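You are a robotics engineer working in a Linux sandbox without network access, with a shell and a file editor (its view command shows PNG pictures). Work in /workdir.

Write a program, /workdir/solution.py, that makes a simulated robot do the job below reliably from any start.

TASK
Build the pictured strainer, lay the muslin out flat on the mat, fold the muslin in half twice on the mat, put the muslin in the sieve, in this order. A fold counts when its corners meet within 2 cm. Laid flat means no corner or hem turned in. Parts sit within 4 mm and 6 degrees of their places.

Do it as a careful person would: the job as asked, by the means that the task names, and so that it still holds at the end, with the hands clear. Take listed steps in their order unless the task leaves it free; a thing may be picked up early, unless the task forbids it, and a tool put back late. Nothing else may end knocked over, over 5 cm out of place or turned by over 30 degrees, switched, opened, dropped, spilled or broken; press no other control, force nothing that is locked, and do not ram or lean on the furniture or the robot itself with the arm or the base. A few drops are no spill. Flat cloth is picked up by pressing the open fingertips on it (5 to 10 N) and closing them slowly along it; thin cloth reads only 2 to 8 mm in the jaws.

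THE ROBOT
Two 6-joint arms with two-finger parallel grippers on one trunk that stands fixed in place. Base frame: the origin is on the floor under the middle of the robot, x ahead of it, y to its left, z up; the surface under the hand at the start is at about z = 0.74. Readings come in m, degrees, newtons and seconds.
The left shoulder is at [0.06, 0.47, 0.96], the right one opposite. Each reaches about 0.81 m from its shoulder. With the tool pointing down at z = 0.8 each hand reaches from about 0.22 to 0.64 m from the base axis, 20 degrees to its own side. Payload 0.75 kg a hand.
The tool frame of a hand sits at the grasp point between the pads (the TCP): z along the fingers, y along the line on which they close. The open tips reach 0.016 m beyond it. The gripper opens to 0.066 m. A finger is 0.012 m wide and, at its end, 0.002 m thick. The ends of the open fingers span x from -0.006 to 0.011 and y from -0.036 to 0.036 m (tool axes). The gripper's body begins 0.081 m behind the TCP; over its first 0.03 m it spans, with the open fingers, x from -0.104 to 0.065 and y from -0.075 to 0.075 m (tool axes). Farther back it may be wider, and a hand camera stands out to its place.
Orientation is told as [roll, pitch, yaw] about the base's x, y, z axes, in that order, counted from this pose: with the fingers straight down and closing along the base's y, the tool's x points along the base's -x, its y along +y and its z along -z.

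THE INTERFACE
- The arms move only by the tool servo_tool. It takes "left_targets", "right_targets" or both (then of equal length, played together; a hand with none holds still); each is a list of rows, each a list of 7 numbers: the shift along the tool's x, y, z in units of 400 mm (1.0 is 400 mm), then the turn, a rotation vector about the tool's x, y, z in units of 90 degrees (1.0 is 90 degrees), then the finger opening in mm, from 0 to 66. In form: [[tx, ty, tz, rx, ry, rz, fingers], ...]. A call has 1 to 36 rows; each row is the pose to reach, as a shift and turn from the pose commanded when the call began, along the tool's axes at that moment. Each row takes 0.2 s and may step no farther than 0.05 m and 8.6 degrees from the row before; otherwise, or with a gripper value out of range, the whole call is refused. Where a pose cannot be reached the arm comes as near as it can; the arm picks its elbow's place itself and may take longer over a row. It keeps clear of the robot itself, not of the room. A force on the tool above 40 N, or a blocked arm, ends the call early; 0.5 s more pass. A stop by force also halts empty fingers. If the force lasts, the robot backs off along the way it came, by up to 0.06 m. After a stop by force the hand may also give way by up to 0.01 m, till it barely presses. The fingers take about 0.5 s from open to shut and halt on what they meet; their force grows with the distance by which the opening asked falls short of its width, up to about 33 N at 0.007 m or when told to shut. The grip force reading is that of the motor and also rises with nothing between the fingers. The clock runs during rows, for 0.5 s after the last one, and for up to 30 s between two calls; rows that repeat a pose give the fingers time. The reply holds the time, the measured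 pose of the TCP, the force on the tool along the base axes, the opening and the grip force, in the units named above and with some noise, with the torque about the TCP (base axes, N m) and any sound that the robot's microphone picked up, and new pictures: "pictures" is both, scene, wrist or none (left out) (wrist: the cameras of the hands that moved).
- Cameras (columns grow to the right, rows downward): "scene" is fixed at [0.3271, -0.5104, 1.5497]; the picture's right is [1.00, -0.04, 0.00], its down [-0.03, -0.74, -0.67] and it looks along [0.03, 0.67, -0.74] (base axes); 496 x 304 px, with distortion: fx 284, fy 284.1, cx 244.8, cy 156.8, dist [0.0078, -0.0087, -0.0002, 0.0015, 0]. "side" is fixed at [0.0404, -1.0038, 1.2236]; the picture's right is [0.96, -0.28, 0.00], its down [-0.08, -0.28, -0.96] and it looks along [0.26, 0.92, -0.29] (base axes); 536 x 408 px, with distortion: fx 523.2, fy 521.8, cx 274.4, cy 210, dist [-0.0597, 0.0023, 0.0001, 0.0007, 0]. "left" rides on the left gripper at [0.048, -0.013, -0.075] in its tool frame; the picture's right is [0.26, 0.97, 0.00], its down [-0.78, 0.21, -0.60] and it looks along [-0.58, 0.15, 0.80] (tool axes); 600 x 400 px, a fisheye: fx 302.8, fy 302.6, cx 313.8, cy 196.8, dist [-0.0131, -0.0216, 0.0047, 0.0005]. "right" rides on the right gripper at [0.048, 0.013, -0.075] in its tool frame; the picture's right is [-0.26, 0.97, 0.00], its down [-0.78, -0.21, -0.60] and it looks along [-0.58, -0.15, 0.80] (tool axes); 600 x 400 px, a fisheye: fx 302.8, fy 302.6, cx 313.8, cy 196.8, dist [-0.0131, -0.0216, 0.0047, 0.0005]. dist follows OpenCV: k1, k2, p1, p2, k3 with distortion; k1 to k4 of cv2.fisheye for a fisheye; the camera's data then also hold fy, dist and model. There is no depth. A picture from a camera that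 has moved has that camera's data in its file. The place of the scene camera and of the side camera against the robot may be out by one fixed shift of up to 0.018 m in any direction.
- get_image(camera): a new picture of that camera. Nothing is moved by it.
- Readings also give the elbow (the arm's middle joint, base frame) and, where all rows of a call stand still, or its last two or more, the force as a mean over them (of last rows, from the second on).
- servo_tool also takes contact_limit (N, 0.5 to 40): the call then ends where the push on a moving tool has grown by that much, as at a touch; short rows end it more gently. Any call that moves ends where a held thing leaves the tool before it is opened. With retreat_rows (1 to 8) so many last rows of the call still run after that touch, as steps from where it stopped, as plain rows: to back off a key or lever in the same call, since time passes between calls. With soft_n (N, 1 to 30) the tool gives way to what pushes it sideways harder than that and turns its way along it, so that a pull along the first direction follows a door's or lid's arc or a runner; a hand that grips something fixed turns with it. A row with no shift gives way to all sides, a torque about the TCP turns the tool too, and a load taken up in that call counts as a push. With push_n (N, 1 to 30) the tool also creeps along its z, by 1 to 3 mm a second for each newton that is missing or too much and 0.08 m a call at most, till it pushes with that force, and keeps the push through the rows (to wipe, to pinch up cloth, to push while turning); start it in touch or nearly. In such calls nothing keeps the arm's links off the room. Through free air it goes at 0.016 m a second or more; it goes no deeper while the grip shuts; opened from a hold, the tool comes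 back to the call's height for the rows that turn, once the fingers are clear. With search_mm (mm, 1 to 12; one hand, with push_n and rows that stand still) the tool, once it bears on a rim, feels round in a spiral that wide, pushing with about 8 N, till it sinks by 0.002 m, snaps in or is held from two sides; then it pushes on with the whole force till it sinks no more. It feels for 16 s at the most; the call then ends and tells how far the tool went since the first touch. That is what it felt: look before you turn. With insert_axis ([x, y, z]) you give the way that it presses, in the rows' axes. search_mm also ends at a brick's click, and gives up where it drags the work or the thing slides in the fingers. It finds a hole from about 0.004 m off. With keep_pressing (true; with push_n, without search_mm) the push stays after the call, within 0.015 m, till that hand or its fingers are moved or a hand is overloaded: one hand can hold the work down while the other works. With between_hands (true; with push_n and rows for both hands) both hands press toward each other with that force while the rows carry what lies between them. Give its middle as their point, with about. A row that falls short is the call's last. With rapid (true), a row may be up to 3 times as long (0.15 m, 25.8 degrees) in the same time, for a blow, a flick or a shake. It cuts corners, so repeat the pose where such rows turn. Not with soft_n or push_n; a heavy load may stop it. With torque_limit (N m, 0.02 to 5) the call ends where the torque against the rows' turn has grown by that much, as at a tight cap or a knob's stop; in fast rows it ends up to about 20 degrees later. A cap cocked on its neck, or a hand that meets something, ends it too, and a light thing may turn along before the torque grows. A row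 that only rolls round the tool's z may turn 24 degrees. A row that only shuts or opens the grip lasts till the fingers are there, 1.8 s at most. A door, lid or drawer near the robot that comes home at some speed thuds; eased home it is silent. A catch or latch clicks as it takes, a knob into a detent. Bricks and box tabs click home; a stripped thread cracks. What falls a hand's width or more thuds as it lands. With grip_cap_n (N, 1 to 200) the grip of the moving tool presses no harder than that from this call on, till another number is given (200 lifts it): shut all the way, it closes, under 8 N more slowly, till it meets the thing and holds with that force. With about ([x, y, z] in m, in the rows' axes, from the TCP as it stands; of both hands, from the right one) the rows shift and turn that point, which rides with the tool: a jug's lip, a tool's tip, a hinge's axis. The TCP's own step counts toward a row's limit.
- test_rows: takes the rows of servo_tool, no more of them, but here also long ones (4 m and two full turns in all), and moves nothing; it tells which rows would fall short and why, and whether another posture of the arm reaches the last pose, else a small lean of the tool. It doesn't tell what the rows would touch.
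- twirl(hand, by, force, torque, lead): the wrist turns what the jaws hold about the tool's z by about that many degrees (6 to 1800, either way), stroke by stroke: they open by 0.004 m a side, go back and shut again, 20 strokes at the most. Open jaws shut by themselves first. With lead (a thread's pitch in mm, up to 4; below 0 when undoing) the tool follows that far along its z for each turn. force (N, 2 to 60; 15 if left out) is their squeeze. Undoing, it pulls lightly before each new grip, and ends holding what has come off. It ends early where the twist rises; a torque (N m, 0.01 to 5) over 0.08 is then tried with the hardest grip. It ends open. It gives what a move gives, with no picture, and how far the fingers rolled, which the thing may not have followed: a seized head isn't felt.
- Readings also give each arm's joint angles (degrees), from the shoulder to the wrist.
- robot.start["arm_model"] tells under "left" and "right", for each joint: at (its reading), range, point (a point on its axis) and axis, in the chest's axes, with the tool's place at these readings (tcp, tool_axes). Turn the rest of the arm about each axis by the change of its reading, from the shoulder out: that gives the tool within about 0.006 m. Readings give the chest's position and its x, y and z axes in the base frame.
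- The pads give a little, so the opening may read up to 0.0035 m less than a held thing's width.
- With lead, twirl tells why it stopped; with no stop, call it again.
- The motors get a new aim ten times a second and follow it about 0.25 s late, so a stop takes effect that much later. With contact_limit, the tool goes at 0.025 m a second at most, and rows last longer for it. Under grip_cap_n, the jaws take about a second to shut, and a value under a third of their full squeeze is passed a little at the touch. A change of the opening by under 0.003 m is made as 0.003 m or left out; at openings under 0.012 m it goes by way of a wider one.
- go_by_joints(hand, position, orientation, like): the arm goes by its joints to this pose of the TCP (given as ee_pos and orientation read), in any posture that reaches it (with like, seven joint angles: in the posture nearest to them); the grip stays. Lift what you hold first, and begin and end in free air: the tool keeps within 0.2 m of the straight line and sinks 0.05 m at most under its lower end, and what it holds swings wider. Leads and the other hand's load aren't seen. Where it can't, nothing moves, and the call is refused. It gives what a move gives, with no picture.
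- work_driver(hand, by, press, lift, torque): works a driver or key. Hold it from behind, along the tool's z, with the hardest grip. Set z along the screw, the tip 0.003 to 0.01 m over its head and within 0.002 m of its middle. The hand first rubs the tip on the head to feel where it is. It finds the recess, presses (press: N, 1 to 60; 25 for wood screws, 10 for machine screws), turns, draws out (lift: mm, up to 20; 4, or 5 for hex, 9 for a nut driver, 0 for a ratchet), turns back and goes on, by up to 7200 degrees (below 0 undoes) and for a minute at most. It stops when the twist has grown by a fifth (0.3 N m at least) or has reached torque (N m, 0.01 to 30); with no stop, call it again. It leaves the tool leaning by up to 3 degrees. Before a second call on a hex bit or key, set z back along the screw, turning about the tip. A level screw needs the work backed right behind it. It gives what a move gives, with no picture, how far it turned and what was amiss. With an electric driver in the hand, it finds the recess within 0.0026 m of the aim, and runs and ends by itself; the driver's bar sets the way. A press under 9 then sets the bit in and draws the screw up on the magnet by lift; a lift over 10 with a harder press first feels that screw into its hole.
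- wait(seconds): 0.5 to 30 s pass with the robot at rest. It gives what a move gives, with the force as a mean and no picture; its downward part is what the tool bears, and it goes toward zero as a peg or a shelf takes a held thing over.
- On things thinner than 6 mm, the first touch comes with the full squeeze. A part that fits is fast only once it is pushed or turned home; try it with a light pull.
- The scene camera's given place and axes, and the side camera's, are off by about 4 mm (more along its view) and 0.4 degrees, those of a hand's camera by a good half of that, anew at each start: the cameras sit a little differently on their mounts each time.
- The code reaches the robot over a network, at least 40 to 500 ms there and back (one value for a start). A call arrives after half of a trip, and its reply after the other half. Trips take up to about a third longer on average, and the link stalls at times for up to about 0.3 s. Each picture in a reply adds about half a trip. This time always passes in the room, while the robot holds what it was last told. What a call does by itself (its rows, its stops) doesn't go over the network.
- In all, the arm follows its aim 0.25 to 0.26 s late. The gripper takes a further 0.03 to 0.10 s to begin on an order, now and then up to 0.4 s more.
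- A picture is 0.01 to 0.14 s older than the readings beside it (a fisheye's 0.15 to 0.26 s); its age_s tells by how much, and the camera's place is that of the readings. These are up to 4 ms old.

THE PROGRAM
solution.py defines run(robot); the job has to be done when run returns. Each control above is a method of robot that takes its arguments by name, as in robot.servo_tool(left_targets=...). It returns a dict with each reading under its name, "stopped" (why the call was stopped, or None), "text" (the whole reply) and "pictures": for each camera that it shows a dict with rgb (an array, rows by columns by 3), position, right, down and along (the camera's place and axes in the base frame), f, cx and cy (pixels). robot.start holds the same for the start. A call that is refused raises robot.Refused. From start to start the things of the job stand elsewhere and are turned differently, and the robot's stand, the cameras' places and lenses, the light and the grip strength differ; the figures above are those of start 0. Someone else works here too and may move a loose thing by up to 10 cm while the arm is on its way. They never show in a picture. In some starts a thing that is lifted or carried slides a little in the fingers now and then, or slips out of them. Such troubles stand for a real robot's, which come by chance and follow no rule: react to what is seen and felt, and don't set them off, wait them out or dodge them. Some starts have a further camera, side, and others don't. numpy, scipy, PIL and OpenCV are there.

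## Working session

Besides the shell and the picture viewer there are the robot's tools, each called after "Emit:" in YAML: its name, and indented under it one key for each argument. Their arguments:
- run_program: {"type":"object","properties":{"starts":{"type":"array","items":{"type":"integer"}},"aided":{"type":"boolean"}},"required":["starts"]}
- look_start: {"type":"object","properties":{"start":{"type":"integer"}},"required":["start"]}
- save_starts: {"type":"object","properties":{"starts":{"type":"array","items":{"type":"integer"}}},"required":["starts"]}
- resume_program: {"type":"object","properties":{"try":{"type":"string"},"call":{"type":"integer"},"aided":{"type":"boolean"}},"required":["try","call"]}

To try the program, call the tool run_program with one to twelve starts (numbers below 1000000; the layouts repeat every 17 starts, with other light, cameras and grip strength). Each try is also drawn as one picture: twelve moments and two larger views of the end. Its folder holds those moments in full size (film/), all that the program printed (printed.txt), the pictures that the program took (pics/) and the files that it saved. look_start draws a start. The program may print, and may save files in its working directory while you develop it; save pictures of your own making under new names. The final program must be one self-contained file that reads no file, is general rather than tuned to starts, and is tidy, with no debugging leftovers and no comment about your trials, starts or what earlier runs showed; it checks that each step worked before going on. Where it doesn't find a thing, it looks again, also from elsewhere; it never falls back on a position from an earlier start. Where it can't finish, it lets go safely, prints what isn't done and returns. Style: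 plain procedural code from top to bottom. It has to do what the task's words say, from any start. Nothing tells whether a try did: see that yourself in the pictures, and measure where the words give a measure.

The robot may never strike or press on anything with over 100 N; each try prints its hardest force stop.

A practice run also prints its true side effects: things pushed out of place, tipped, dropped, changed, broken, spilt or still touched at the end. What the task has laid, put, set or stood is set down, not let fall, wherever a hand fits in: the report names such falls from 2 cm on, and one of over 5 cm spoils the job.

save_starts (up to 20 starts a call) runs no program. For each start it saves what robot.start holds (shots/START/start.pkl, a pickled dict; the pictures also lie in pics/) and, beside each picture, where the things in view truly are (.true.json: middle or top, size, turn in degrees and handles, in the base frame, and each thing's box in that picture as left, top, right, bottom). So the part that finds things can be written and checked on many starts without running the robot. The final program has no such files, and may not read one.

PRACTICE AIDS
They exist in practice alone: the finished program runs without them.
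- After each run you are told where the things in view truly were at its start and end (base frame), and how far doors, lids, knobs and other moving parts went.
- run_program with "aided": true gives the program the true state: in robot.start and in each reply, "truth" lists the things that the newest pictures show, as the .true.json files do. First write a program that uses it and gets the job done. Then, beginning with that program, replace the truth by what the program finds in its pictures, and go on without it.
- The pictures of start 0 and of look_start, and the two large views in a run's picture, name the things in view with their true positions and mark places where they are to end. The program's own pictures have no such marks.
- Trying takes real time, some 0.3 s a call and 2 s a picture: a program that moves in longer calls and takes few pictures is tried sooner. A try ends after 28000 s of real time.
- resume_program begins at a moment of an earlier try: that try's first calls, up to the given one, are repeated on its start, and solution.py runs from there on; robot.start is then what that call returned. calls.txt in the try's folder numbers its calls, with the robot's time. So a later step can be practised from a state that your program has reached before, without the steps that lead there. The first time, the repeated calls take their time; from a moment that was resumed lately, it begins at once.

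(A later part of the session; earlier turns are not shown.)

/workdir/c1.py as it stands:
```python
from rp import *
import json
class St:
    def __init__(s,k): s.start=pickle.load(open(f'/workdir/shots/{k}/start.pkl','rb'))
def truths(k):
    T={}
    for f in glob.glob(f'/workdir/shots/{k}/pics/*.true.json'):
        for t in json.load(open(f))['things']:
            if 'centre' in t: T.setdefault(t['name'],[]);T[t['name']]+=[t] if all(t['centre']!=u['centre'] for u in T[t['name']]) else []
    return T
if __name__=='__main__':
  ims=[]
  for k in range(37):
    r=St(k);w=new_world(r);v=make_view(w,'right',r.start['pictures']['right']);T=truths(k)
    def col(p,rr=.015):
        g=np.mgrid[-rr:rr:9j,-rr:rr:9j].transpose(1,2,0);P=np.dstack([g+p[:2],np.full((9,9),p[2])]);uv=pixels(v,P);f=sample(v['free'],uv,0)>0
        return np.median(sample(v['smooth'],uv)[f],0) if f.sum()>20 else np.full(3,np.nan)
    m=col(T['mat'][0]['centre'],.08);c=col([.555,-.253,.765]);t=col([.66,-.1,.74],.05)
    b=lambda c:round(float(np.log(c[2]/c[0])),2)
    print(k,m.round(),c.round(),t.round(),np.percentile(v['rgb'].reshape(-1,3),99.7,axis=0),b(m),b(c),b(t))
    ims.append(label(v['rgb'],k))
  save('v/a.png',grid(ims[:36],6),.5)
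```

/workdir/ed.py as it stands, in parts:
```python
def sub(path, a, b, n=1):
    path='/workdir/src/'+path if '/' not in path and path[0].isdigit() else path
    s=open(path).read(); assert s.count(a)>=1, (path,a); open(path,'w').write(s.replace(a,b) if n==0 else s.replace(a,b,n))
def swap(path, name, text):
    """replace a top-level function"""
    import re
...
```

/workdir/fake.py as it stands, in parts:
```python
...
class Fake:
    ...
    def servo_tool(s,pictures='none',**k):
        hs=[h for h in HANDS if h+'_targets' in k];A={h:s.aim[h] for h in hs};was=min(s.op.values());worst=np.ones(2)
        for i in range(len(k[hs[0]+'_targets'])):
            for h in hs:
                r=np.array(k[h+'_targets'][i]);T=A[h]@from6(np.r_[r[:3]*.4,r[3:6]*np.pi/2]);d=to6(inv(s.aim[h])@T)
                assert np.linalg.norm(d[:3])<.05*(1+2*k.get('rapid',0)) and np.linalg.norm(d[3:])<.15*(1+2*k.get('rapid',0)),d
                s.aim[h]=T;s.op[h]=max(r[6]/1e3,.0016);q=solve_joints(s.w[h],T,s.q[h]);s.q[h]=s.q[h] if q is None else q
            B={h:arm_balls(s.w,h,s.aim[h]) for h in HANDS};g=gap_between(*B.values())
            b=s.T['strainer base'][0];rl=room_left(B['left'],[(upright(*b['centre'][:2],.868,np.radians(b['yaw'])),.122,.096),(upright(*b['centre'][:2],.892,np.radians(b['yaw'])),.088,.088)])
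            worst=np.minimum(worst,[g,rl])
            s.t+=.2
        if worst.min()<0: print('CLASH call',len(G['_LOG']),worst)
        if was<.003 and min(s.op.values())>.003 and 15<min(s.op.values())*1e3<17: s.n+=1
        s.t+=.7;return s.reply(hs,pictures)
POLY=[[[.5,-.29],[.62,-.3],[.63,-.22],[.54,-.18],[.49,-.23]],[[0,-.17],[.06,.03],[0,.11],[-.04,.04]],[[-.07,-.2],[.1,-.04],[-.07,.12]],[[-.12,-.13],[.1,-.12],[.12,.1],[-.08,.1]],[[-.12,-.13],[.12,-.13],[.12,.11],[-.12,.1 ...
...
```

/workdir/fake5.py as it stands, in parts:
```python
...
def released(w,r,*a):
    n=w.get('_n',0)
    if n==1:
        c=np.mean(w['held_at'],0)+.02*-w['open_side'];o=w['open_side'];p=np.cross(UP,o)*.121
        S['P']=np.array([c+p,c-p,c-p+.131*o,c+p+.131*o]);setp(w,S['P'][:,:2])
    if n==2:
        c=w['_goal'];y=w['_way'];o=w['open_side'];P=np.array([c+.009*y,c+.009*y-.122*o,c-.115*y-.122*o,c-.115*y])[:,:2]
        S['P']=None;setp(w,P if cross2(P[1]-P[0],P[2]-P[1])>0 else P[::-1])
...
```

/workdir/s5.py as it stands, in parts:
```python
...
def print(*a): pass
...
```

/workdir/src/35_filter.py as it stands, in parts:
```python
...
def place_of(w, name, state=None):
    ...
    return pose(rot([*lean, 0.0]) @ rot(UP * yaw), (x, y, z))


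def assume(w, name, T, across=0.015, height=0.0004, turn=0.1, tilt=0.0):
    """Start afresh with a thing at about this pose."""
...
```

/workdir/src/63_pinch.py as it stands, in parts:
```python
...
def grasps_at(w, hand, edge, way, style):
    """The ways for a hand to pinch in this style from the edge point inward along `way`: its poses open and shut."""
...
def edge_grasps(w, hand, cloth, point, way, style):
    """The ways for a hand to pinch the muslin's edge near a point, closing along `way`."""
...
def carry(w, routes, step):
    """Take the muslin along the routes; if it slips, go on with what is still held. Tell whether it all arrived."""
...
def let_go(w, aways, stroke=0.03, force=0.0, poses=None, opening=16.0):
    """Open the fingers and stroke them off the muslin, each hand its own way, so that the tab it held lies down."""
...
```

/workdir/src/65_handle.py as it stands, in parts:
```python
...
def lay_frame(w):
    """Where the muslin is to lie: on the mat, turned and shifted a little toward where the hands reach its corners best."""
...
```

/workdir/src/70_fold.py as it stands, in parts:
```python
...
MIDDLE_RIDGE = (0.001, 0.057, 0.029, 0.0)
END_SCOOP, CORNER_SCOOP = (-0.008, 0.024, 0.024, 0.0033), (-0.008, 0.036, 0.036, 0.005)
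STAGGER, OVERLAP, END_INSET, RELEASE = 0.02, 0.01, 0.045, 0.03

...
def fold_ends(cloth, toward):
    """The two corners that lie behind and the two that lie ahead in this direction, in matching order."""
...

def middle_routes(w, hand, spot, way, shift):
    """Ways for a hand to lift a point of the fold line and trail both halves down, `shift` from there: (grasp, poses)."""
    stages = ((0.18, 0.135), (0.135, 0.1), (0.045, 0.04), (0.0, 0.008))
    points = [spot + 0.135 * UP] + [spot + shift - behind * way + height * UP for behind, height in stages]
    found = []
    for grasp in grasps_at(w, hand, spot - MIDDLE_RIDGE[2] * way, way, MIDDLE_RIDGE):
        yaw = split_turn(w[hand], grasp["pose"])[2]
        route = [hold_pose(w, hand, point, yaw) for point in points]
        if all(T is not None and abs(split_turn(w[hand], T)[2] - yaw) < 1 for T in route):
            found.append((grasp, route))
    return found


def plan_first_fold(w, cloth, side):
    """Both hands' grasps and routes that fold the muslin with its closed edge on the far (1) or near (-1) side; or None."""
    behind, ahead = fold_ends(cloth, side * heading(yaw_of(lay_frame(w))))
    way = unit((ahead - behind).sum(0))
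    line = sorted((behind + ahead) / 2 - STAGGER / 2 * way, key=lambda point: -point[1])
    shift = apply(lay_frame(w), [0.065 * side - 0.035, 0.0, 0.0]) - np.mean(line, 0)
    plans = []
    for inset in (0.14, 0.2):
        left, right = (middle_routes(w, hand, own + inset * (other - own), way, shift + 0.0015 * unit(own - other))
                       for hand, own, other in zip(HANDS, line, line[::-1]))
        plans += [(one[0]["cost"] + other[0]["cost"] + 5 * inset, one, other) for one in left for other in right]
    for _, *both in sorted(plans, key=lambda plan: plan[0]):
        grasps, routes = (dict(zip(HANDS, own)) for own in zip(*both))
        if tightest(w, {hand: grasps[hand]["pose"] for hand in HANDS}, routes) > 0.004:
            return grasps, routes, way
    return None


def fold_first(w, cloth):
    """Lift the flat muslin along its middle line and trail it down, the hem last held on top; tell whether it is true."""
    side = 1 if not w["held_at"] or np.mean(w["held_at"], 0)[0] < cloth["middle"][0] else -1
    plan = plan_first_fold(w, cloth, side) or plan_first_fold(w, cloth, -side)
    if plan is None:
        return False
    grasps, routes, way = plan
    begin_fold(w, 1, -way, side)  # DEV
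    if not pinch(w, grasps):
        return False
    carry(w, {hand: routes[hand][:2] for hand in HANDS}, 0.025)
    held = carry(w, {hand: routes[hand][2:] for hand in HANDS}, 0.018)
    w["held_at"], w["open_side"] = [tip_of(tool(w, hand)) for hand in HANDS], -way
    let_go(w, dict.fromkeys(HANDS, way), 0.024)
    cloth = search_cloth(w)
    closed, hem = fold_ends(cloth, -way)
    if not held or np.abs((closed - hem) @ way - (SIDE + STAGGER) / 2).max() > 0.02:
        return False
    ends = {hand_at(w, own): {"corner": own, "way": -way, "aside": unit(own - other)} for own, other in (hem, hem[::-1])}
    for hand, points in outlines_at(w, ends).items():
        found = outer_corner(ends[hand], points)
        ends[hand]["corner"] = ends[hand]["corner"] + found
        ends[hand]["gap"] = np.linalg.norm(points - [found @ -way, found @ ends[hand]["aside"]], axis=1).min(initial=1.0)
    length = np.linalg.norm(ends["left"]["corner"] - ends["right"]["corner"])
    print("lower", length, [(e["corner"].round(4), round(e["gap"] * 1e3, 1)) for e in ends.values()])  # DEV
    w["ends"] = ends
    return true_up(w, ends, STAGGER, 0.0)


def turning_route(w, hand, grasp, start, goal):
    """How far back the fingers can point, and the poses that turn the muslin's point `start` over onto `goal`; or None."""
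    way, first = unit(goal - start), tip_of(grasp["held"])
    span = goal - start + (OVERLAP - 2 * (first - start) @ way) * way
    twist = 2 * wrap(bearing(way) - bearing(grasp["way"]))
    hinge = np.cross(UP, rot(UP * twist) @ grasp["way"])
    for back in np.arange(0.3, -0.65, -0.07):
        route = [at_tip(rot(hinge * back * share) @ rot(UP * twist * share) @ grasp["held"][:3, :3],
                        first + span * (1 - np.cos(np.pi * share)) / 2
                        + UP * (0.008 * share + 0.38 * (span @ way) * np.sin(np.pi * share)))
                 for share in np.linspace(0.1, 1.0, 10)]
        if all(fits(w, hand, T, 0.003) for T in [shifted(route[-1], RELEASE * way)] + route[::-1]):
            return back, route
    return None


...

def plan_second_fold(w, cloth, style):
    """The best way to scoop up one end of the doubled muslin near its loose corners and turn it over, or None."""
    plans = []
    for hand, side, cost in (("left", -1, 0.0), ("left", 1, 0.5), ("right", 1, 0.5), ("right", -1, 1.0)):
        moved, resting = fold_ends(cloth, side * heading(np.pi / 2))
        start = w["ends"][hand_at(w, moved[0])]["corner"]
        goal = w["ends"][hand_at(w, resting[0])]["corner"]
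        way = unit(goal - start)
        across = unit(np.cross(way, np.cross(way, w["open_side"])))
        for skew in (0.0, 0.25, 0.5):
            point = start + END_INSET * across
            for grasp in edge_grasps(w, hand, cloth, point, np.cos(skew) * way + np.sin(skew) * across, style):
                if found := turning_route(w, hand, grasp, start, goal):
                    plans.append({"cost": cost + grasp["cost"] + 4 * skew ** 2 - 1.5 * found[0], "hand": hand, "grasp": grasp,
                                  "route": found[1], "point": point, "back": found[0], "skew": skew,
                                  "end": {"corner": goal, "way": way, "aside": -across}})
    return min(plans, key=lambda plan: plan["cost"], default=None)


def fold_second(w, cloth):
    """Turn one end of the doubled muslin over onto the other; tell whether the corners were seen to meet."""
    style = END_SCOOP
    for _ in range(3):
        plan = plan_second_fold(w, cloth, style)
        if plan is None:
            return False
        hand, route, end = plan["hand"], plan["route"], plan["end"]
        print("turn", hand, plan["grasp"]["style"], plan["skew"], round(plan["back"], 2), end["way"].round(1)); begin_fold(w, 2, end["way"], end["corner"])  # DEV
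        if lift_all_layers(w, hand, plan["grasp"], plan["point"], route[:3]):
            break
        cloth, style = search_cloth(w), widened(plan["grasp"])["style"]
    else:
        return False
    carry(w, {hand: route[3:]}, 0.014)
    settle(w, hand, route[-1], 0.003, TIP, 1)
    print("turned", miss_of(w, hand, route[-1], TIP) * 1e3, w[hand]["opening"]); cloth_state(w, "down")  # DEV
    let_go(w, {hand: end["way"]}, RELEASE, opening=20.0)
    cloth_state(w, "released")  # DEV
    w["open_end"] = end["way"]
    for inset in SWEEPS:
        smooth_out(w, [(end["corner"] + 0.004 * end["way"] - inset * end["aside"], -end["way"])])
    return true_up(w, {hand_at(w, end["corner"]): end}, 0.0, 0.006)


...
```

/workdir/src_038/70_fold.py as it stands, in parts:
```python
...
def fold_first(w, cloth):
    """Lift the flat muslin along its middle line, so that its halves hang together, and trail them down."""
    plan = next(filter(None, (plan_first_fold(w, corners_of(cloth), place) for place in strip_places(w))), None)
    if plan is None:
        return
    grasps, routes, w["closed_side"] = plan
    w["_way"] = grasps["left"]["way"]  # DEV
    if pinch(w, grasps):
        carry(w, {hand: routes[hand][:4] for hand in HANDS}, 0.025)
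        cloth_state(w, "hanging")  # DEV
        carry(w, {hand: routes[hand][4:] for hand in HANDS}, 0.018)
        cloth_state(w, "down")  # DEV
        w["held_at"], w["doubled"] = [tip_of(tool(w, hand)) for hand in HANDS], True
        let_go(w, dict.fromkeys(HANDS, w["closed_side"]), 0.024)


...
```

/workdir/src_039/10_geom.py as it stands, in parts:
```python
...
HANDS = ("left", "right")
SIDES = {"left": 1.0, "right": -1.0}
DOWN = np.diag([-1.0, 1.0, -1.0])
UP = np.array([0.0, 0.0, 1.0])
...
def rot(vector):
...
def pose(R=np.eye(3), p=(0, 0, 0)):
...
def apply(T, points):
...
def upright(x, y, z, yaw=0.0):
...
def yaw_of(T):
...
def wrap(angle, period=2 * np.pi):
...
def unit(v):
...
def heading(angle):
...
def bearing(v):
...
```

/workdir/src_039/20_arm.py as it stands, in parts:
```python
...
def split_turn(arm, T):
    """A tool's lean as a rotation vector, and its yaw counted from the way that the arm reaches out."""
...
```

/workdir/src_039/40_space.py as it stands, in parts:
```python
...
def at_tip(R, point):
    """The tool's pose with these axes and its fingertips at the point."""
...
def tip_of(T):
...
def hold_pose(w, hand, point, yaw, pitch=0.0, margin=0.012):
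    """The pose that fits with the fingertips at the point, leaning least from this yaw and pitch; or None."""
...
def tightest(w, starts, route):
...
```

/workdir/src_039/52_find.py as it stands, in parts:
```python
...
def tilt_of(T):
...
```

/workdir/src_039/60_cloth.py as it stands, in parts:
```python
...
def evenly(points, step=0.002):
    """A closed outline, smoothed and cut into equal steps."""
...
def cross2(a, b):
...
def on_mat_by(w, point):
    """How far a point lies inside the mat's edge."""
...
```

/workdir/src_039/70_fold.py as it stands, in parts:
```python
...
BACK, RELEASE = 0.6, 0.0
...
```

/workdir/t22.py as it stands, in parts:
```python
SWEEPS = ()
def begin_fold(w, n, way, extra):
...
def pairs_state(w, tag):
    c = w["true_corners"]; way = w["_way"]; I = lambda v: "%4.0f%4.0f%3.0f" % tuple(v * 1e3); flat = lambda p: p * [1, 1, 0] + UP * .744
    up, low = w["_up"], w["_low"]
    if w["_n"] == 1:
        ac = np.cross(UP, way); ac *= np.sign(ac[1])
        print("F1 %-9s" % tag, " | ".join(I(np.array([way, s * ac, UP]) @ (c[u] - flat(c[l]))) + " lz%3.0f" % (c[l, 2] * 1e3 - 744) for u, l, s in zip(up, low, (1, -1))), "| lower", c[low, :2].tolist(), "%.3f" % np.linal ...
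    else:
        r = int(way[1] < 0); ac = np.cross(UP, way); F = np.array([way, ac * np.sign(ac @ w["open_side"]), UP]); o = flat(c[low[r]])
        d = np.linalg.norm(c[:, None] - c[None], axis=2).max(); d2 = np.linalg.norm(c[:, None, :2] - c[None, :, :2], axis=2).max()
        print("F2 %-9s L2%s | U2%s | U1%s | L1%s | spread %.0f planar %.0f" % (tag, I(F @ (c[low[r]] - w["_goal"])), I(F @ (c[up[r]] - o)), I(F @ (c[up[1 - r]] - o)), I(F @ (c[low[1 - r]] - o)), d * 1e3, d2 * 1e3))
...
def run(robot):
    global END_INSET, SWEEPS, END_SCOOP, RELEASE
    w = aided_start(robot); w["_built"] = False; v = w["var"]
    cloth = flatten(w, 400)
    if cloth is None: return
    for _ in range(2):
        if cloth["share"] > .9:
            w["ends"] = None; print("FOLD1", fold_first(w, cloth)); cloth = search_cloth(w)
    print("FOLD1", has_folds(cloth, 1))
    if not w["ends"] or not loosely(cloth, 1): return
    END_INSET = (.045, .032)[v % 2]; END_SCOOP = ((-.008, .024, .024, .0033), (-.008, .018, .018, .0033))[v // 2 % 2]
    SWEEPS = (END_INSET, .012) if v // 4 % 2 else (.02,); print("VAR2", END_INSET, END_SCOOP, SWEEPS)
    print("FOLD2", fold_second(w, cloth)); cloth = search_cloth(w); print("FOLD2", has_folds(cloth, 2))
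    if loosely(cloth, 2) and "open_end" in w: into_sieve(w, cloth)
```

```bash
cd /workdir && cat > f2.py <<'E'
from fake import *
import sys
G['print']=lambda *a,**k:None
def outline(P):
    P=np.array(P)[:,:2];P=P if cross2(P[1]-P[0],P[2]-P[1])>0 else P[::-1]
    pts=np.vstack([np.linspace(a,b,60,endpoint=False) for a,b in zip(P,np.roll(P,-1,0))]);return {'outline':evenly(pts),'share':.5,'cut':np.zeros((0,2)),'middle':np.r_[P.mean(0),.744]}
for k in map(int,sys.argv[1].split(',')):
    F=Fake(k,POLY);w=F.w;m=F.T['mat'][0];b=F.T['strainer base'][0]
    assume(w,'mat',upright(*m['centre'][:2],.744,wrap(np.radians(m['yaw']),np.pi/2)))
    w['blocks']['strainer']=(upright(*b['centre'][:2],.868,np.radians(b['yaw'])),.122,.096);w['blocks']['sieve']=(upright(*b['centre'][:2],.892,np.radians(b['yaw'])),.088,.088)
    out=[]
    for side in (1,-1):
      for dy in (0,.035):
        L=lay_frame(w);xo=-.08 if side>0 else -.005;xc=xo+side*.12;P=apply(L,[[xo,dy+.12,0],[xo,dy-.12,0],[xc,dy-.12,0],[xc,dy+.12,0]])
        w['ends']={'left':{'corner':P[0]},'right':{'corner':P[1]}};w['open_side']=-side*L[:3,0];r=''
        cl=outline(P)
        for hand,sd in (('left',-1),('left',1),('right',1)):
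            st,go=(P[0],P[1]) if sd<0 else (P[1],P[0]);way=unit(go-st);ac=-w['open_side'];best=None
            for skew in (0,.25,.5):
                for g in edge_grasps(w,hand,cl,st+.04*ac,np.cos(skew)*way+np.sin(skew)*ac,END_SCOOP):
                    f=turning_route(w,hand,g,st,go)
                    if f and best is None: best=(f[0],skew,np.degrees(np.linalg.norm(split_turn(w[hand],g['pose'])[:2])))
                if best: break
            inw=unit(ac-way);sk=[s for s in (0,.3,-.3,.6,-.6,.78,-.78) if grasps_at(w,'left',go.copy(),rot(UP*s)@inw,CORNER_SCOOP)]
            r+=' %s%+d:%s'%(hand[0],sd,'%+.1f/%.1f/%2.0f'%best if best else '     -     ')+(' c%s'%('%.1f'%abs(sk[0]) if sk else ' - ') if hand=='left' else '')
        out.append('  side %+d dy %.3f room %2.0f'%(side,dy,1e3*min(on_mat_by(w,p) for p in P))+r)
    print(k,np.round(m['centre'][:2],2),round(np.degrees(yaw_of(place_of(w,'mat')))),np.round(b['centre'][:2],2));print('\n'.join(out))
E
python3 f2.py 0,1,2,3,4,5 > /tmp/a.txt & python3 f2.py 7,8,9,10,12,16 > /tmp/b.txt; wait; cat /tmp/a.txt /tmp/b.txt
```

```text
0 [0.41 0.01] 16 [0.33 0.35]
  side +1 dy 0.000 room 20 l-1:-0.5/0.0/ 6 c0.0 l+1:     -      c0.0 r+1:-0.5/0.0/ 6
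  side +1 dy 0.035 room -7 l-1:-0.3/0.0/15 c0.0 l+1:+0.3/0.5/31 c0.0 r+1:     -     
  side -1 dy 0.000 room 12 l-1:-0.5/0.0/ 6 c0.8 l+1:     -      c0.0 r+1:-0.5/0.0/ 6
  side -1 dy 0.035 room -12 l-1:-0.3/0.0/15 c0.6 l+1:     -      c0.0 r+1:-0.5/0.2/ 6
1 [0.4  0.05] 3 [0.34 0.35]
  side +1 dy 0.000 room 14 l-1:-0.1/0.2/16 c0.0 l+1:+0.0/0.2/35 c0.0 r+1:     -     
  side +1 dy 0.035 room  8 l-1:+0.3/0.5/50 c0.0 l+1:-0.5/0.0/26 c0.0 r+1:     -     
  side -1 dy 0.000 room 15 l-1:-0.3/0.2/16 c0.6 l+1:     -      c0.0 r+1:-0.6/0.2/ 6
  side -1 dy 0.035 room  7 l-1:-0.4/0.5/45 c0.6 l+1:-0.5/0.0/26 c0.0 r+1:     -     
2 [0.41 0.05] -19 [0.3 0.4]
  side +1 dy 0.000 room 17 l-1:-0.1/0.0/ 6 c0.0 l+1:+0.2/0.0/21 c0.0 r+1:     -     
  side +1 dy 0.035 room -5 l-1:-0.1/0.0/ 2 c0.0 l+1:-0.1/0.0/ 8 c0.0 r+1:     -     
  side -1 dy 0.000 room 11 l-1:-0.1/0.0/ 6 c0.6 l+1:+0.2/0.0/16 c0.0 r+1:     -     
  side -1 dy 0.035 room  1 l-1:-0.1/0.0/ 6 c0.6 l+1:-0.1/0.0/ 8 c0.0 r+1:     -     
3 [0.43 0.03] -7 [0.32 0.38]
  side +1 dy 0.000 room 14 l-1:-0.4/0.0/ 6 c0.0 l+1:+0.3/0.2/40 c0.0 r+1:     -     
  side +1 dy 0.035 room  5 l-1:-0.1/0.5/16 c0.0 l+1:-0.2/0.0/35 c0.0 r+1:     -     
  side -1 dy 0.000 room 12 l-1:-0.4/0.0/ 6 c0.8 l+1:     -      c0.0 r+1:-0.6/0.2/ 6
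  side -1 dy 0.035 room  8 l-1:-0.6/0.0/16 c0.6 l+1:-0.2/0.0/31 c0.0 r+1:     -     
4 [0.42 0.05] -11 [0.31 0.37]
  side +1 dy 0.000 room 15 l-1:-0.4/0.0/12 c0.0 l+1:-0.1/0.0/31 c0.0 r+1:     -     
  side +1 dy 0.035 room  2 l-1:     -      c0.0 l+1:-0.4/0.0/12 c0.0 r+1:     -     
  side -1 dy 0.000 room 11 l-1:-0.5/0.0/16 c0.6 l+1:-0.1/0.0/31 c0.0 r+1:     -     
  side -1 dy 0.035 room  5 l-1:-0.2/0.2/21 c0.6 l+1:-0.4/0.0/12 c0.0 r+1:     -     
5 [0.4  0.01] 13 [0.33 0.38]
  side +1 dy 0.000 room 19 l-1:-0.5/0.0/ 6 c0.0 l+1:     -      c0.0 r+1:-0.4/0.0/ 6
  side +1 dy 0.035 room -4 l-1:-0.3/0.0/ 2 c0.0 l+1:+0.3/0.5/26 c0.0 r+1:     -     
  side -1 dy 0.000 room 14 l-1:-0.5/0.0/ 6 c0.6 l+1:     -      c0.0 r+1:-0.4/0.0/ 6
  side -1 dy 0.035 room -8 l-1:-0.3/0.0/ 2 c0.6 l+1:     -      c0.0 r+1:-0.5/0.2/ 6
7 [0.42 0.08] 2 [0.3 0.4]
  side +1 dy 0.000 room 14 l-1:-0.1/0.0/16 c0.0 l+1:-0.1/0.0/35 c0.0 r+1:     -     
  side +1 dy 0.035 room 10 l-1:+0.3/0.5/31 c0.0 l+1:-0.3/0.0/12 c0.0 r+1:     -     
  side -1 dy 0.000 room 14 l-1:-0.1/0.0/12 c0.6 l+1:-0.1/0.0/35 c0.0 r+1:     -     
  side -1 dy 0.035 room  9 l-1:-0.2/0.2/26 c0.3 l+1:-0.3/0.0/12 c0.0 r+1:     -     
8 [0.38 0.05] 7 [0.31 0.39]
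  side +1 dy 0.000 room 16 l-1:-0.2/0.0/ 6 c0.0 l+1:+0.3/0.2/31 c0.0 r+1:     -     
  side +1 dy 0.035 room  3 l-1:+0.0/0.0/20 c0.0 l+1:-0.1/0.0/21 c0.0 r+1:     -     
  side -1 dy 0.000 room 18 l-1:-0.2/0.0/ 6 c0.6 l+1:     -      c0.0 r+1:-0.5/0.2/ 6
  side -1 dy 0.035 room  1 l-1:+0.0/0.0/15 c0.3 l+1:-0.1/0.0/16 c0.0 r+1:     -     
9 [0.42 0.06] -7 [0.33 0.37]
  side +1 dy 0.000 room 14 l-1:+0.1/0.2/26 c0.0 l+1:-0.2/0.0/35 c0.0 r+1:     -     
  side +1 dy 0.035 room  5 l-1:     -      c0.0 l+1:-0.5/0.0/16 c0.0 r+1:     -     
  side -1 dy 0.000 room 12 l-1:-0.3/0.2/16 c0.6 l+1:-0.2/0.0/35 c0.0 r+1:     -     
  side -1 dy 0.035 room  8 l-1:-0.1/0.5/26 c0.6 l+1:-0.5/0.0/16 c0.0 r+1:     -     
10 [0.39 0.02] -11 [0.32 0.35]
  side +1 dy 0.000 room 15 l-1:-0.3/0.0/ 6 c0.0 l+1:+0.2/0.2/31 c0.0 r+1:-0.5/0.0/ 6
  side +1 dy 0.035 room  2 l-1:+0.3/0.5/31 c0.0 l+1:-0.3/0.0/21 c0.0 r+1:     -     
  side -1 dy 0.000 room 11 l-1:-0.3/0.0/ 6 c0.6 l+1:     -      c0.0 r+1:-0.5/0.0/ 6
  side -1 dy 0.035 room  5 l-1:-0.5/0.2/31 c0.6 l+1:-0.3/0.0/21 c0.0 r+1:     -     
12 [0.44 0.06] 20 [0.32 0.39]
  side +1 dy 0.000 room 23 l-1:-0.3/0.0/ 6 c0.0 l+1:+0.3/0.5/35 c0.0 r+1:     -     
  side +1 dy 0.035 room -12 l-1:-0.1/0.0/30 c0.0 l+1:+0.0/0.2/26 c0.0 r+1:     -     
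  side -1 dy 0.000 room  9 l-1:-0.3/0.0/ 6 c0.6 l+1:     -      c0.0 r+1:     -     
  side -1 dy 0.035 room -18 l-1:-0.1/0.0/25 c0.3 l+1:     -      c0.0 r+1:     -     
16 [0.43 0.05] -7 [0.33 0.39]
  side +1 dy 0.000 room 14 l-1:-0.3/0.0/ 6 c0.0 l+1:+0.3/0.2/26 c0.0 r+1:     -     
  side +1 dy 0.035 room  5 l-1:+0.3/0.2/40 c0.0 l+1:-0.1/0.0/21 c0.0 r+1:     -     
  side -1 dy 0.000 room 12 l-1:-0.3/0.0/ 6 c0.8 l+1:     -      c0.0 r+1:     -     
  side -1 dy 0.035 room  8 l-1:-0.1/0.2/ 8 c0.6 l+1:-0.2/0.0/21 c0.0 r+1:     -     
```

```bash
cd /workdir && python3 - <<'E'
s=open('f2.py').read()
s=s.replace("for dy in (0,.035):","for dy,dx in ((-.3,-.02),(-.5,-.01),(-.7,0)):")
s=s.replace("L=lay_frame(w);xo=-.08 if side>0 else -.005;xc=xo+side*.12;P=apply(L,[[xo,dy+.12,0],[xo,dy-.12,0],[xc,dy-.12,0],[xc,dy+.12,0]])",
 "L=upright(*(place_of(w,'mat')[:3,3]+[dx,0,0]),dy);xo=-.06*side;xc=xo+side*.12;P=apply(L,[[xo,.12,0],[xo,-.12,0],[xc,-.12,0],[xc,.12,0]])")
s=s.replace("(('left',-1),('left',1),('right',1))","(('left',-1),('left',1))")
open('f2.py','w').write(s)
E
sed -i 's/np.arange(0.3, -0.65, -0.07)/np.arange(0.7, -0.65, -0.1)/' src/70_fold.py; ./mk t22.py
python3 f2.py 0,1,3,4 > /tmp/a.txt & python3 f2.py 5,7,9,12 > /tmp/b.txt; wait; cat /tmp/a.txt /tmp/b.txt
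```

```text
0 [0.41 0.01] 16 [0.33 0.35]
  side +1 dy -0.300 room 11 l-1:-0.3/0.0/ 6 c0.0 l+1:-0.1/0.0/31 c0.0
  side +1 dy -0.500 room 13 l-1:+0.1/0.0/16 c0.0 l+1:+0.3/0.0/16 c0.0
  side +1 dy -0.700 room 17 l-1:-0.2/0.0/ 6 c0.0 l+1:+0.7/0.0/12 c0.0
  side -1 dy -0.300 room 11 l-1:-0.5/0.2/ 6 c -  l+1:     -      c0.0
  side -1 dy -0.500 room 13 l-1:-0.2/0.0/16 c0.8 l+1:+0.1/0.0/31 c0.0
  side -1 dy -0.700 room 17 l-1:-0.2/0.2/ 8 c0.6 l+1:+0.7/0.0/21 c0.0
1 [0.4  0.05] 3 [0.34 0.35]
  side +1 dy -0.300 room 16 l-1:     -      c0.0 l+1:-0.3/0.0/12 c0.0
  side +1 dy -0.500 room 16 l-1:-0.1/0.0/ 8 c0.0 l+1:-0.2/0.0/ 8 c0.3
  side +1 dy -0.700 room 21 l-1:+0.2/0.0/ 6 c0.0 l+1:+0.7/0.0/ 6 c0.0
  side -1 dy -0.300 room 16 l-1:-0.4/0.0/ 8 c0.8 l+1:-0.2/0.0/21 c0.0
  side -1 dy -0.500 room 16 l-1:-0.3/0.0/ 6 c0.6 l+1:+0.3/0.0/16 c0.0
  side -1 dy -0.700 room 21 l-1:-0.2/0.0/ 6 c0.3 l+1:+0.7/0.0/12 c0.0
3 [0.43 0.03] -7 [0.32 0.38]
  side +1 dy -0.300 room 19 l-1:-0.3/0.0/ 6 c0.0 l+1:-0.1/0.0/26 c0.0
  side +1 dy -0.500 room 15 l-1:+0.0/0.0/26 c0.0 l+1:+0.7/0.0/16 c0.0
  side +1 dy -0.700 room 17 l-1:-0.1/0.0/ 6 c0.0 l+1:+0.7/0.0/ 8 c0.0
  side -1 dy -0.300 room 19 l-1:-0.4/0.2/ 6 c -  l+1:+0.1/0.0/40 c0.0
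  side -1 dy -0.500 room 15 l-1:-0.4/0.2/ 6 c0.8 l+1:+0.7/0.0/26 c0.0
  side -1 dy -0.700 room 17 l-1:-0.2/0.2/ 8 c0.6 l+1:+0.7/0.0/16 c0.0
4 [0.42 0.05] -11 [0.31 0.37]
  side +1 dy -0.300 room 20 l-1:-0.2/0.0/ 8 c0.0 l+1:-0.2/0.0/12 c0.0
  side +1 dy -0.500 room 16 l-1:+0.0/0.0/ 6 c0.0 l+1:+0.7/0.0/ 8 c0.0
  side +1 dy -0.700 room 16 l-1:+0.2/0.0/ 6 c0.0 l+1:+0.7/0.0/ 6 c0.0
  side -1 dy -0.300 room 20 l-1:-0.3/0.0/ 6 c0.8 l+1:+0.0/0.0/26 c0.0
  side -1 dy -0.500 room 16 l-1:-0.4/0.0/ 6 c0.6 l+1:+0.7/0.0/16 c0.0
  side -1 dy -0.700 room 16 l-1:-0.3/0.0/ 6 c0.3 l+1:+0.7/0.0/12 c0.0
5 [0.4  0.01] 13 [0.33 0.38]
  side +1 dy -0.300 room 12 l-1:-0.3/0.0/ 6 c0.0 l+1:+0.1/0.0/26 c0.0
  side +1 dy -0.500 room 16 l-1:+0.0/0.0/12 c0.0 l+1:+0.6/0.0/16 c0.0
  side +1 dy -0.700 room 18 l-1:-0.1/0.0/ 6 c0.0 l+1:+0.7/0.0/ 8 c0.0
  side -1 dy -0.300 room 12 l-1:-0.2/0.2/21 c -  l+1:+0.2/0.0/45 c0.0
  side -1 dy -0.500 room 16 l-1:-0.1/0.0/16 c0.8 l+1:+0.6/0.0/26 c0.0
  side -1 dy -0.700 room 18 l-1:-0.3/0.2/ 6 c0.6 l+1:+0.7/0.0/16 c0.0
7 [0.42 0.08] 2 [0.3 0.4]
  side +1 dy -0.300 room 16 l-1:+0.1/0.0/ 6 c0.0 l+1:+0.2/0.0/ 8 c0.0
  side +1 dy -0.500 room 16 l-1:+0.2/0.0/ 6 c0.0 l+1:+0.7/0.0/ 6 c0.0
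  side +1 dy -0.700 room 21 l-1:+0.5/0.0/ 6 c0.0 l+1:+0.7/0.0/ 6 c0.0
  side -1 dy -0.300 room 16 l-1:-0.1/0.0/ 6 c0.6 l+1:+0.3/0.0/16 c0.0
  side -1 dy -0.500 room 16 l-1:-0.1/0.0/ 6 c0.3 l+1:+0.7/0.0/12 c0.0
  side -1 dy -0.700 room 21 l-1:+0.1/0.0/ 6 c0.0 l+1:+0.6/0.0/ 6 c0.0
9 [0.42 0.06] -7 [0.33 0.37]
  side +1 dy -0.300 room 19 l-1:-0.3/0.0/12 c0.0 l+1:-0.3/0.0/12 c0.0
  side +1 dy -0.500 room 15 l-1:+0.0/0.0/ 6 c0.0 l+1:+0.2/0.0/ 8 c0.0
  side +1 dy -0.700 room 17 l-1:+0.3/0.0/ 6 c0.0 l+1:+0.7/0.0/ 6 c0.0
  side -1 dy -0.300 room 19 l-1:-0.3/0.0/ 6 c0.8 l+1:-0.2/0.0/21 c0.0
  side -1 dy -0.500 room 15 l-1:-0.3/0.0/ 6 c0.6 l+1:+0.7/0.0/16 c0.0
  side -1 dy -0.700 room 17 l-1:-0.2/0.0/ 6 c0.3 l+1:+0.7/0.0/12 c0.0
12 [0.44 0.06] 20 [0.32 0.39]
  side +1 dy -0.300 room 11 l-1:-0.1/0.0/ 6 c0.0 l+1:+0.0/0.0/16 c0.0
  side +1 dy -0.500 room 11 l-1:+0.0/0.0/ 6 c0.0 l+1:+0.7/0.0/ 8 c0.0
  side +1 dy -0.700 room 16 l-1:+0.2/0.0/ 6 c0.0 l+1:+0.7/0.0/ 6 c0.0
  side -1 dy -0.300 room 11 l-1:-0.4/0.0/ 6 c0.8 l+1:+0.2/0.0/26 c0.0
  side -1 dy -0.500 room 11 l-1:-0.2/0.2/ 6 c0.6 l+1:+0.7/0.0/16 c0.0
  side -1 dy -0.700 room 16 l-1:-0.1/0.2/ 6 c0.3 l+1:+0.7/0.0/12 c0.0
```

```bash
cd /workdir && python3 - <<'E'
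from ed import *
F='src/70_fold.py'
swap(F,'middle_routes','''def middle_routes(w, hand, middle, spoke, way, trail):
    """Ways for a hand to lift a point of the fold line, swing round and trail both halves down: (grasp, poses)."""
    swing, end = wrap(bearing(trail) - bearing(way)), place_of(w, "mat")[:3, 3] + 0.045 * trail
    stages = [(middle + (end - 0.18 * trail - middle) * share + 0.145 * UP, share) for share in np.linspace(0, 1, 4)]
    stages += [(end - behind * trail + height * UP, 1.0) for behind, height in ((0.135, 0.1), (0.045, 0.04), (0.0, 0.008))]
    found = []
    for grasp in grasps_at(w, hand, middle + spoke - MIDDLE_RIDGE[2] * way, way, MIDDLE_RIDGE):
        yaw, route = split_turn(w[hand], grasp["pose"])[2], []
        for point, share in stages:
            T = hold_pose(w, hand, point + rot(UP * swing * share) @ (spoke + 0.0015 * unit(spoke)), yaw + swing * share)
            if T is None or abs(split_turn(w[hand], T)[2] - yaw - swing * share) > 1:
                break
            route.append(T)
        else:
            found.append((grasp, route))
    return found
''')
swap(F,'plan_first_fold','''def plan_first_fold(w, cloth, side):
    """Both hands' grasps and routes, and the way they trail, for a closed edge on the far (1) or near (-1) side; or None."""
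    behind, ahead = fold_ends(cloth, side * heading(yaw_of(lay_frame(w))))
    way, plans = unit((ahead - behind).sum(0)), []
    right, left = sorted((behind + ahead) / 2 - STAGGER / 2 * way, key=lambda point: point[1])
    for turn in (-0.7, -0.55):
        trail = side * heading(turn)
        for reach in (0.36, 0.4, 0.3):
            options = [middle_routes(w, hand, (left + right) / 2, SIDES[hand] * reach * (left - right), way, trail) for hand in HANDS]
            for both in sorted(itertools.product(*options), key=lambda both: both[0][0]["cost"] + both[1][0]["cost"]):
                grasps, routes = (dict(zip(HANDS, own)) for own in zip(*both))
                if tightest(w, {hand: grasps[hand]["pose"] for hand in HANDS}, routes) > 0.004:
                    print("fold plan", turn, reach, [np.degrees(split_turn(w[h], T)).round() for h in HANDS for T in (grasps[h]["pose"], routes[h][3], routes[h][-1])])  # DEV
                    return grasps, routes, trail
    return None
''')
sub(F,'way, plans = unit((ahead - behind).sum(0)), []','way = unit((ahead - behind).sum(0))')
sub(F,'''    begin_fold(w, 1, -way, side)  # DEV''','''    begin_fold(w, 1, -grasps["left"]["way"], side); w["_way"] = -way  # DEV''')
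sub(F,'''routes[hand][:2] for hand in HANDS}, 0.025)
    held = carry(w, {hand: routes[hand][2:]''','''routes[hand][:4] for hand in HANDS}, 0.025)
    held = carry(w, {hand: routes[hand][4:]''')
sub(F,'np.arange(0.7, -0.65, -0.1)','np.arange(BACK, -0.65, -0.1)')
sub(F,'STAGGER, OVERLAP, END_INSET, RELEASE = 0.02, 0.01, 0.045, 0.03','STAGGER, OVERLAP, END_INSET, RELEASE, BACK = 0.02, 0.01, 0.045, 0.03, 0.5')
swap(F,'plan_second_fold','''def plan_second_fold(w, cloth, style):
    """The best way for the left hand to scoop up one end of the doubled muslin and turn it over, or None."""
    plans = []
    for cost, (moved, resting) in enumerate((HANDS[::-1], HANDS)):
        start, goal = w["ends"][moved]["corner"], w["ends"][resting]["corner"]
        way = unit(goal - start)
        across = np.cross(way, np.cross(way, w["open_side"]))
        point = start + END_INSET * across
        for skew in (0.0, 0.25, 0.5):
            for grasp in edge_grasps(w, "left", cloth, point, np.cos(skew) * way + np.sin(skew) * across, style):
                if found := turning_route(w, "left", grasp, start, goal):
                    plans.append({"cost": cost + grasp["cost"] + 4 * skew ** 2 - 1.5 * found[0], "hand": "left", "grasp": grasp,
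                                  "route": found[1], "point": point, "back": found[0], "skew": skew,
                                  "end": {"corner": goal, "way": way, "aside": -across}})
    return min(plans, key=lambda plan: plan["cost"], default=None)
''')
sub(F,'''    let_go(w, {hand: end["way"]}, RELEASE, opening=20.0)
''','''    level = at_tip(rot(np.cross(end["way"], UP) * max(plan["back"], 0)) @ route[-1][:3, :3], tip_of(route[-1]) - LOWER * UP)
    let_go(w, {hand: end["way"]}, RELEASE, poses={hand: level}, opening=20.0)
''')
sub('t22.py','global END_INSET,','global BACK, LOWER, END_INSET,')
sub('t22.py','''    SWEEPS = (END_INSET, .012) if v // 4 % 2 else (.02,); print("VAR2", END_INSET, END_SCOOP, SWEEPS)''','''    SWEEPS = (END_INSET, .012); BACK, LOWER = ((.6, .002), (0., 0.), (.3, .003))[v % 3]; print("VAR2", END_INSET, END_SCOOP, BACK, LOWER)''')
sub('t22.py','r = int(way[1] < 0)','r = int(way[1] < 0)')
E
head -12 src/10_geom.py; grep -q itertools src/10_geom.py || sed -i '0,/^import cv2/s//import itertools\n\nimport cv2/' src/10_geom.py; ./mk t22.py; export SHOW='] turn ,FOLD1,TIGHT,SIEVE,fold plan,] carry,rror'; python3 fake5.py 0 1 7 12 2>&1 | cut -c1-250 | grep -v "^wall" > /tmp/near.txt & (FAR=1 python3 fake5.py 0 1 7 12 2>&1 | cut -c1-250 | grep -v "^wall" > /tmp/far.txt); wait; sed 's/array//g' /tmp/near.txt /tmp/far.txt
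```

```text
import cv2
import numpy as np

TABLE, TABLE_EDGE = 0.74, 0.222
HANDS = ("left", "right")
SIDES = {"left": 1.0, "right": -1.0}
DOWN = np.diag([-1.0, 1.0, -1.0])
UP = np.array([0.0, 0.0, 1.0])


class GiveUp(Exception):
    """A step cannot be finished."""
start 0
[ 42 117.0] fold plan -0.7 0.4 [([ 0., -0., 99.]), ([ 0., -0., 50.]), ([-7., -7., 50.]), ([ 0., -0., 99.]), ([ 0., -0., 50.]), ([ 0., -0., 50.])]
[ 81 227.5] FOLD1 True
[ 82 232.2] FOLD1 True
[ 82 232.2] turn left (-0.008, 0.024, 0.024, 0.0033) 0.0 0.6 [0.6 0.8 0. ]
[106 296.6] carry (-0.008, 0.036, 0.036, 0.005) 0.0 [-7.  4.  4.]
[119 336.7] SIEVE True
start 1
CLASH call 47 [-0.0001  0.0236]
CLASH call 48 [-0.0001  0.0443]
[ 41 113.9] fold plan -0.55 0.3 [([ 0., -0., 92.]), ([-16., -19.,  58.]), ([ 3.,  4., 58.]), ([  0.,  -0., -88.]), ([   3.,   -4., -122.]), ([  14.,    4., -122.])]
[ 81 226.1] FOLD1 True
[ 82 230.6] FOLD1 True
[ 82 230.6] turn left (-0.008, 0.024, 0.024, 0.0033) 0.0 0.0 [0.5 0.9 0. ]
[106 293.2] carry (-0.008, 0.036, 0.036, 0.005) 0.0 [ -6.   5. -76.]
[119 330.5] SIEVE True
start 7
[ 42 117.0] fold plan -0.7 0.4 [([ 5.,  0., 91.]), ([ 0., -0., 50.]), ([ 0., -0., 50.]), ([ 0., -0., 91.]), ([ 9., -3., 50.]), ([ 0., -0., 50.])]
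[ 81 226.1] FOLD1 True
[ 82 230.8] FOLD1 True
[ 82 230.8] turn left (-0.008, 0.018, 0.018, 0.0033) 0.0 0.0 [0.6 0.8 0. ]
[106 293.6] carry (-0.008, 0.036, 0.036, 0.005) 0.0 [-6. -1.  5.]
[119 333.1] SIEVE True
start 12
[ 41 113.3] fold plan -0.7 0.4 [([  5.,   1., 102.]), ([ 0., -0., 50.]), ([-3., -4., 50.]), ([  0.,  -0., 102.]), ([ 5., -2., 50.]), ([ 0., -0., 50.])]
[ 80 222.4] FOLD1 True
[ 81 227.1] FOLD1 True
[ 81 227.1] turn left (-0.008, 0.024, 0.024, 0.0033) 0.0 0.6 [0.6 0.8 0. ]
[105 292.1] carry (-0.008, 0.036, 0.036, 0.005) 0.0 [-6. -1.  5.]
[118 332.0] SIEVE True
start 0
[ 42 117.0] fold plan -0.7 0.4 [([ 0., -0., 99.]), ([-27., -29.,  50.]), ([ 0., -0., 50.]), ([ 0., -0., 99.]), ([ 0., -0., 50.]), ([ 0., -0., 50.])]
[ 81 226.5] FOLD1 True
[ 82 231.0] FOLD1 True
[ 82 231.0] turn left (-0.008, 0.024, 0.024, 0.0033) 0.0 0.6 [0.6 0.8 0. ]
[111 304.7] carry (-0.008, 0.036, 0.036, 0.005) 17.0 [-16.   0. -67.]
[124 342.6] SIEVE True
start 1
CLASH call 47 [-0.0001  0.0236]
CLASH call 48 [-0.0001  0.0443]
[ 41 113.9] fold plan -0.55 0.3 [([ 0., -0., 92.]), ([-16., -19.,  58.]), ([ 3.,  4., 58.]), ([  0.,  -0., -88.]), ([   3.,   -4., -122.]), ([  14.,    4., -122.])]
[ 81 226.1] FOLD1 True
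[ 82 230.6] FOLD1 True
[ 82 230.6] turn left (-0.008, 0.024, 0.024, 0.0033) 0.0 0.0 [0.5 0.9 0. ]
[106 293.2] carry (-0.008, 0.036, 0.036, 0.005) 0.0 [ -6.   5. -76.]
[119 330.5] SIEVE True
start 7
[ 42 117.0] fold plan -0.7 0.4 [([ 0., -0., 91.]), ([-15., -20.,  50.]), ([ 0., -0., 50.]), ([ 0., -0., 91.]), ([ 0., -0., 50.]), ([ 0., -0., 50.])]
[ 82 228.2] FOLD1 True
[ 83 232.7] FOLD1 True
[ 83 232.7] turn left (-0.008, 0.018, 0.018, 0.0033) 0.0 0.0 [0.6 0.8 0. ]
[107 295.1] carry (-0.008, 0.036, 0.036, 0.005) 0.0 [-11.   5. -84.]
[120 332.0] SIEVE True
start 12
[ 41 113.3] fold plan -0.7 0.4 [([  5.,   1., 102.]), ([-21., -28.,  50.]), ([ 0., -0., 50.]), ([ 10.,   2., 102.]), ([ 0., -0., 50.]), ([ 0., -0., 50.])]
[ 80 223.6] FOLD1 True
[ 81 228.1] FOLD1 True
[ 81 228.1] turn left (-0.008, 0.024, 0.024, 0.0033) 0.0 0.6 [0.6 0.8 0. ]
[105 292.1] carry (-0.008, 0.036, 0.036, 0.005) 0.0 [-21.   4. -83.]
[118 329.4] SIEVE True
```

```bash
cd /workdir && cat > f3.py <<'E'
from fake import *
import sys
G['print']=lambda *a,**k:None
exec(open('f2.py').read().split('for k in map')[0].split("G['print']=lambda *a,**k:None")[1])
for k in map(int,sys.argv[1].split(',')):
    F=Fake(k,POLY);w=F.w;m=F.T['mat'][0];b=F.T['strainer base'][0]
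    assume(w,'mat',upright(*m['centre'][:2],.744,wrap(np.radians(m['yaw']),np.pi/2)))
    w['blocks']['strainer']=(upright(*b['centre'][:2],.868,np.radians(b['yaw'])),.122,.096);w['blocks']['sieve']=(upright(*b['centre'][:2],.892,np.radians(b['yaw'])),.088,.088)
    r=''
    for d in ((0,0),(.02,.015),(-.02,-.01)):
      for side in (1,-1):
        L=lay_frame(w);P=apply(L,np.array([[-.12,.12,0],[-.12,-.12,0],[.12,-.12,0],[.12,.12,0]])+[*d,0]);p=plan_first_fold(w,outline(P),side)
        r+=' | %+d '%side+('      -     ' if p is None else '%4.0f %3.0f %3.0f'%(np.degrees(bearing(side*p[2])),1e3*np.linalg.norm(tip_of(p[0]['left']['held'])-tip_of(p[0]['right']['held'])),max(np.degrees(tilt_of(T@pose(DOWN))) for h in HANDS for T in p[1][h])))
    print('%2d'%k,r)
E
python3 f3.py 0,1,2,3,4,5,6,7,8 > /tmp/a.txt & python3 f3.py 9,10,11,12,13,14,15,16 > /tmp/b.txt; wait; cat /tmp/a.txt /tmp/b.txt
```

```text
 0  | +1  -40 192  10 | -1  -40 192  40 | +1  -40 192  10 | -1  -40 192  40 | +1  -40 192  10 | -1  -40 192  40
 1  | +1       -      | -1  -32 144  25 | +1       -      | -1  -32 144  25 | +1  -40 192   0 | -1  -40 192  30
 2  | +1  -40 192   5 | -1  -40 192  30 | +1  -40 192   5 | -1  -40 192  30 | +1  -40 192   5 | -1  -40 192  30
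 3  | +1  -40 192  10 | -1  -40 192  40 | +1  -40 192  10 | -1  -40 192  40 | +1  -40 192  10 | -1  -40 192  40
 4  | +1  -40 192   5 | -1  -40 192  30 | +1  -40 192   5 | -1  -40 192  30 | +1  -40 192   5 | -1  -40 192  30
 5  | +1  -40 192   5 | -1  -40 192  35 | +1  -40 192   5 | -1  -40 192  35 | +1  -40 192   5 | -1  -40 192  35
 6  | +1       -      | -1       -      | +1       -      | -1       -      | +1       -      | -1       -     
 7  | +1  -40 192  10 | -1  -40 192  25 | +1  -40 192  10 | -1  -40 192  25 | +1  -40 192  10 | -1  -40 192  25
 8  | +1  -40 192   0 | -1  -40 192  25 | +1       -      | -1       -      | +1  -40 192   0 | -1  -40 192  25
 9  | +1       -      | -1  -40 192  30 | +1       -      | -1  -40 192  30 | +1  -40 192   5 | -1  -40 192  30
10  | +1  -40 192   5 | -1  -40 192  30 | +1  -40 192   5 | -1  -40 192  30 | +1  -40 192   5 | -1  -40 192  30
11  | +1  -40 192   5 | -1  -40 192  35 | +1       -      | -1  -40 192  35 | +1  -40 192   5 | -1  -40 192  35
12  | +1  -40 192   5 | -1  -40 192  35 | +1  -40 192  15 | -1  -40 192  35 | +1  -40 192   5 | -1  -40 192  35
13  | +1       -      | -1  -40 192  30 | +1       -      | -1  -40 192  30 | +1  -40 192   5 | -1  -40 192  30
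14  | +1  -40 192   5 | -1  -40 192  35 | +1       -      | -1  -32 173  30 | +1  -40 192   5 | -1  -40 192  35
15  | +1  -40 192   5 | -1  -40 192  35 | +1  -40 192   5 | -1  -40 192  35 | +1  -40 192   5 | -1  -40 192  35
16  | +1  -40 192   5 | -1  -40 192  35 | +1  -40 192   5 | -1  -40 192  35 | +1  -40 192   5 | -1  -40 192  35
```

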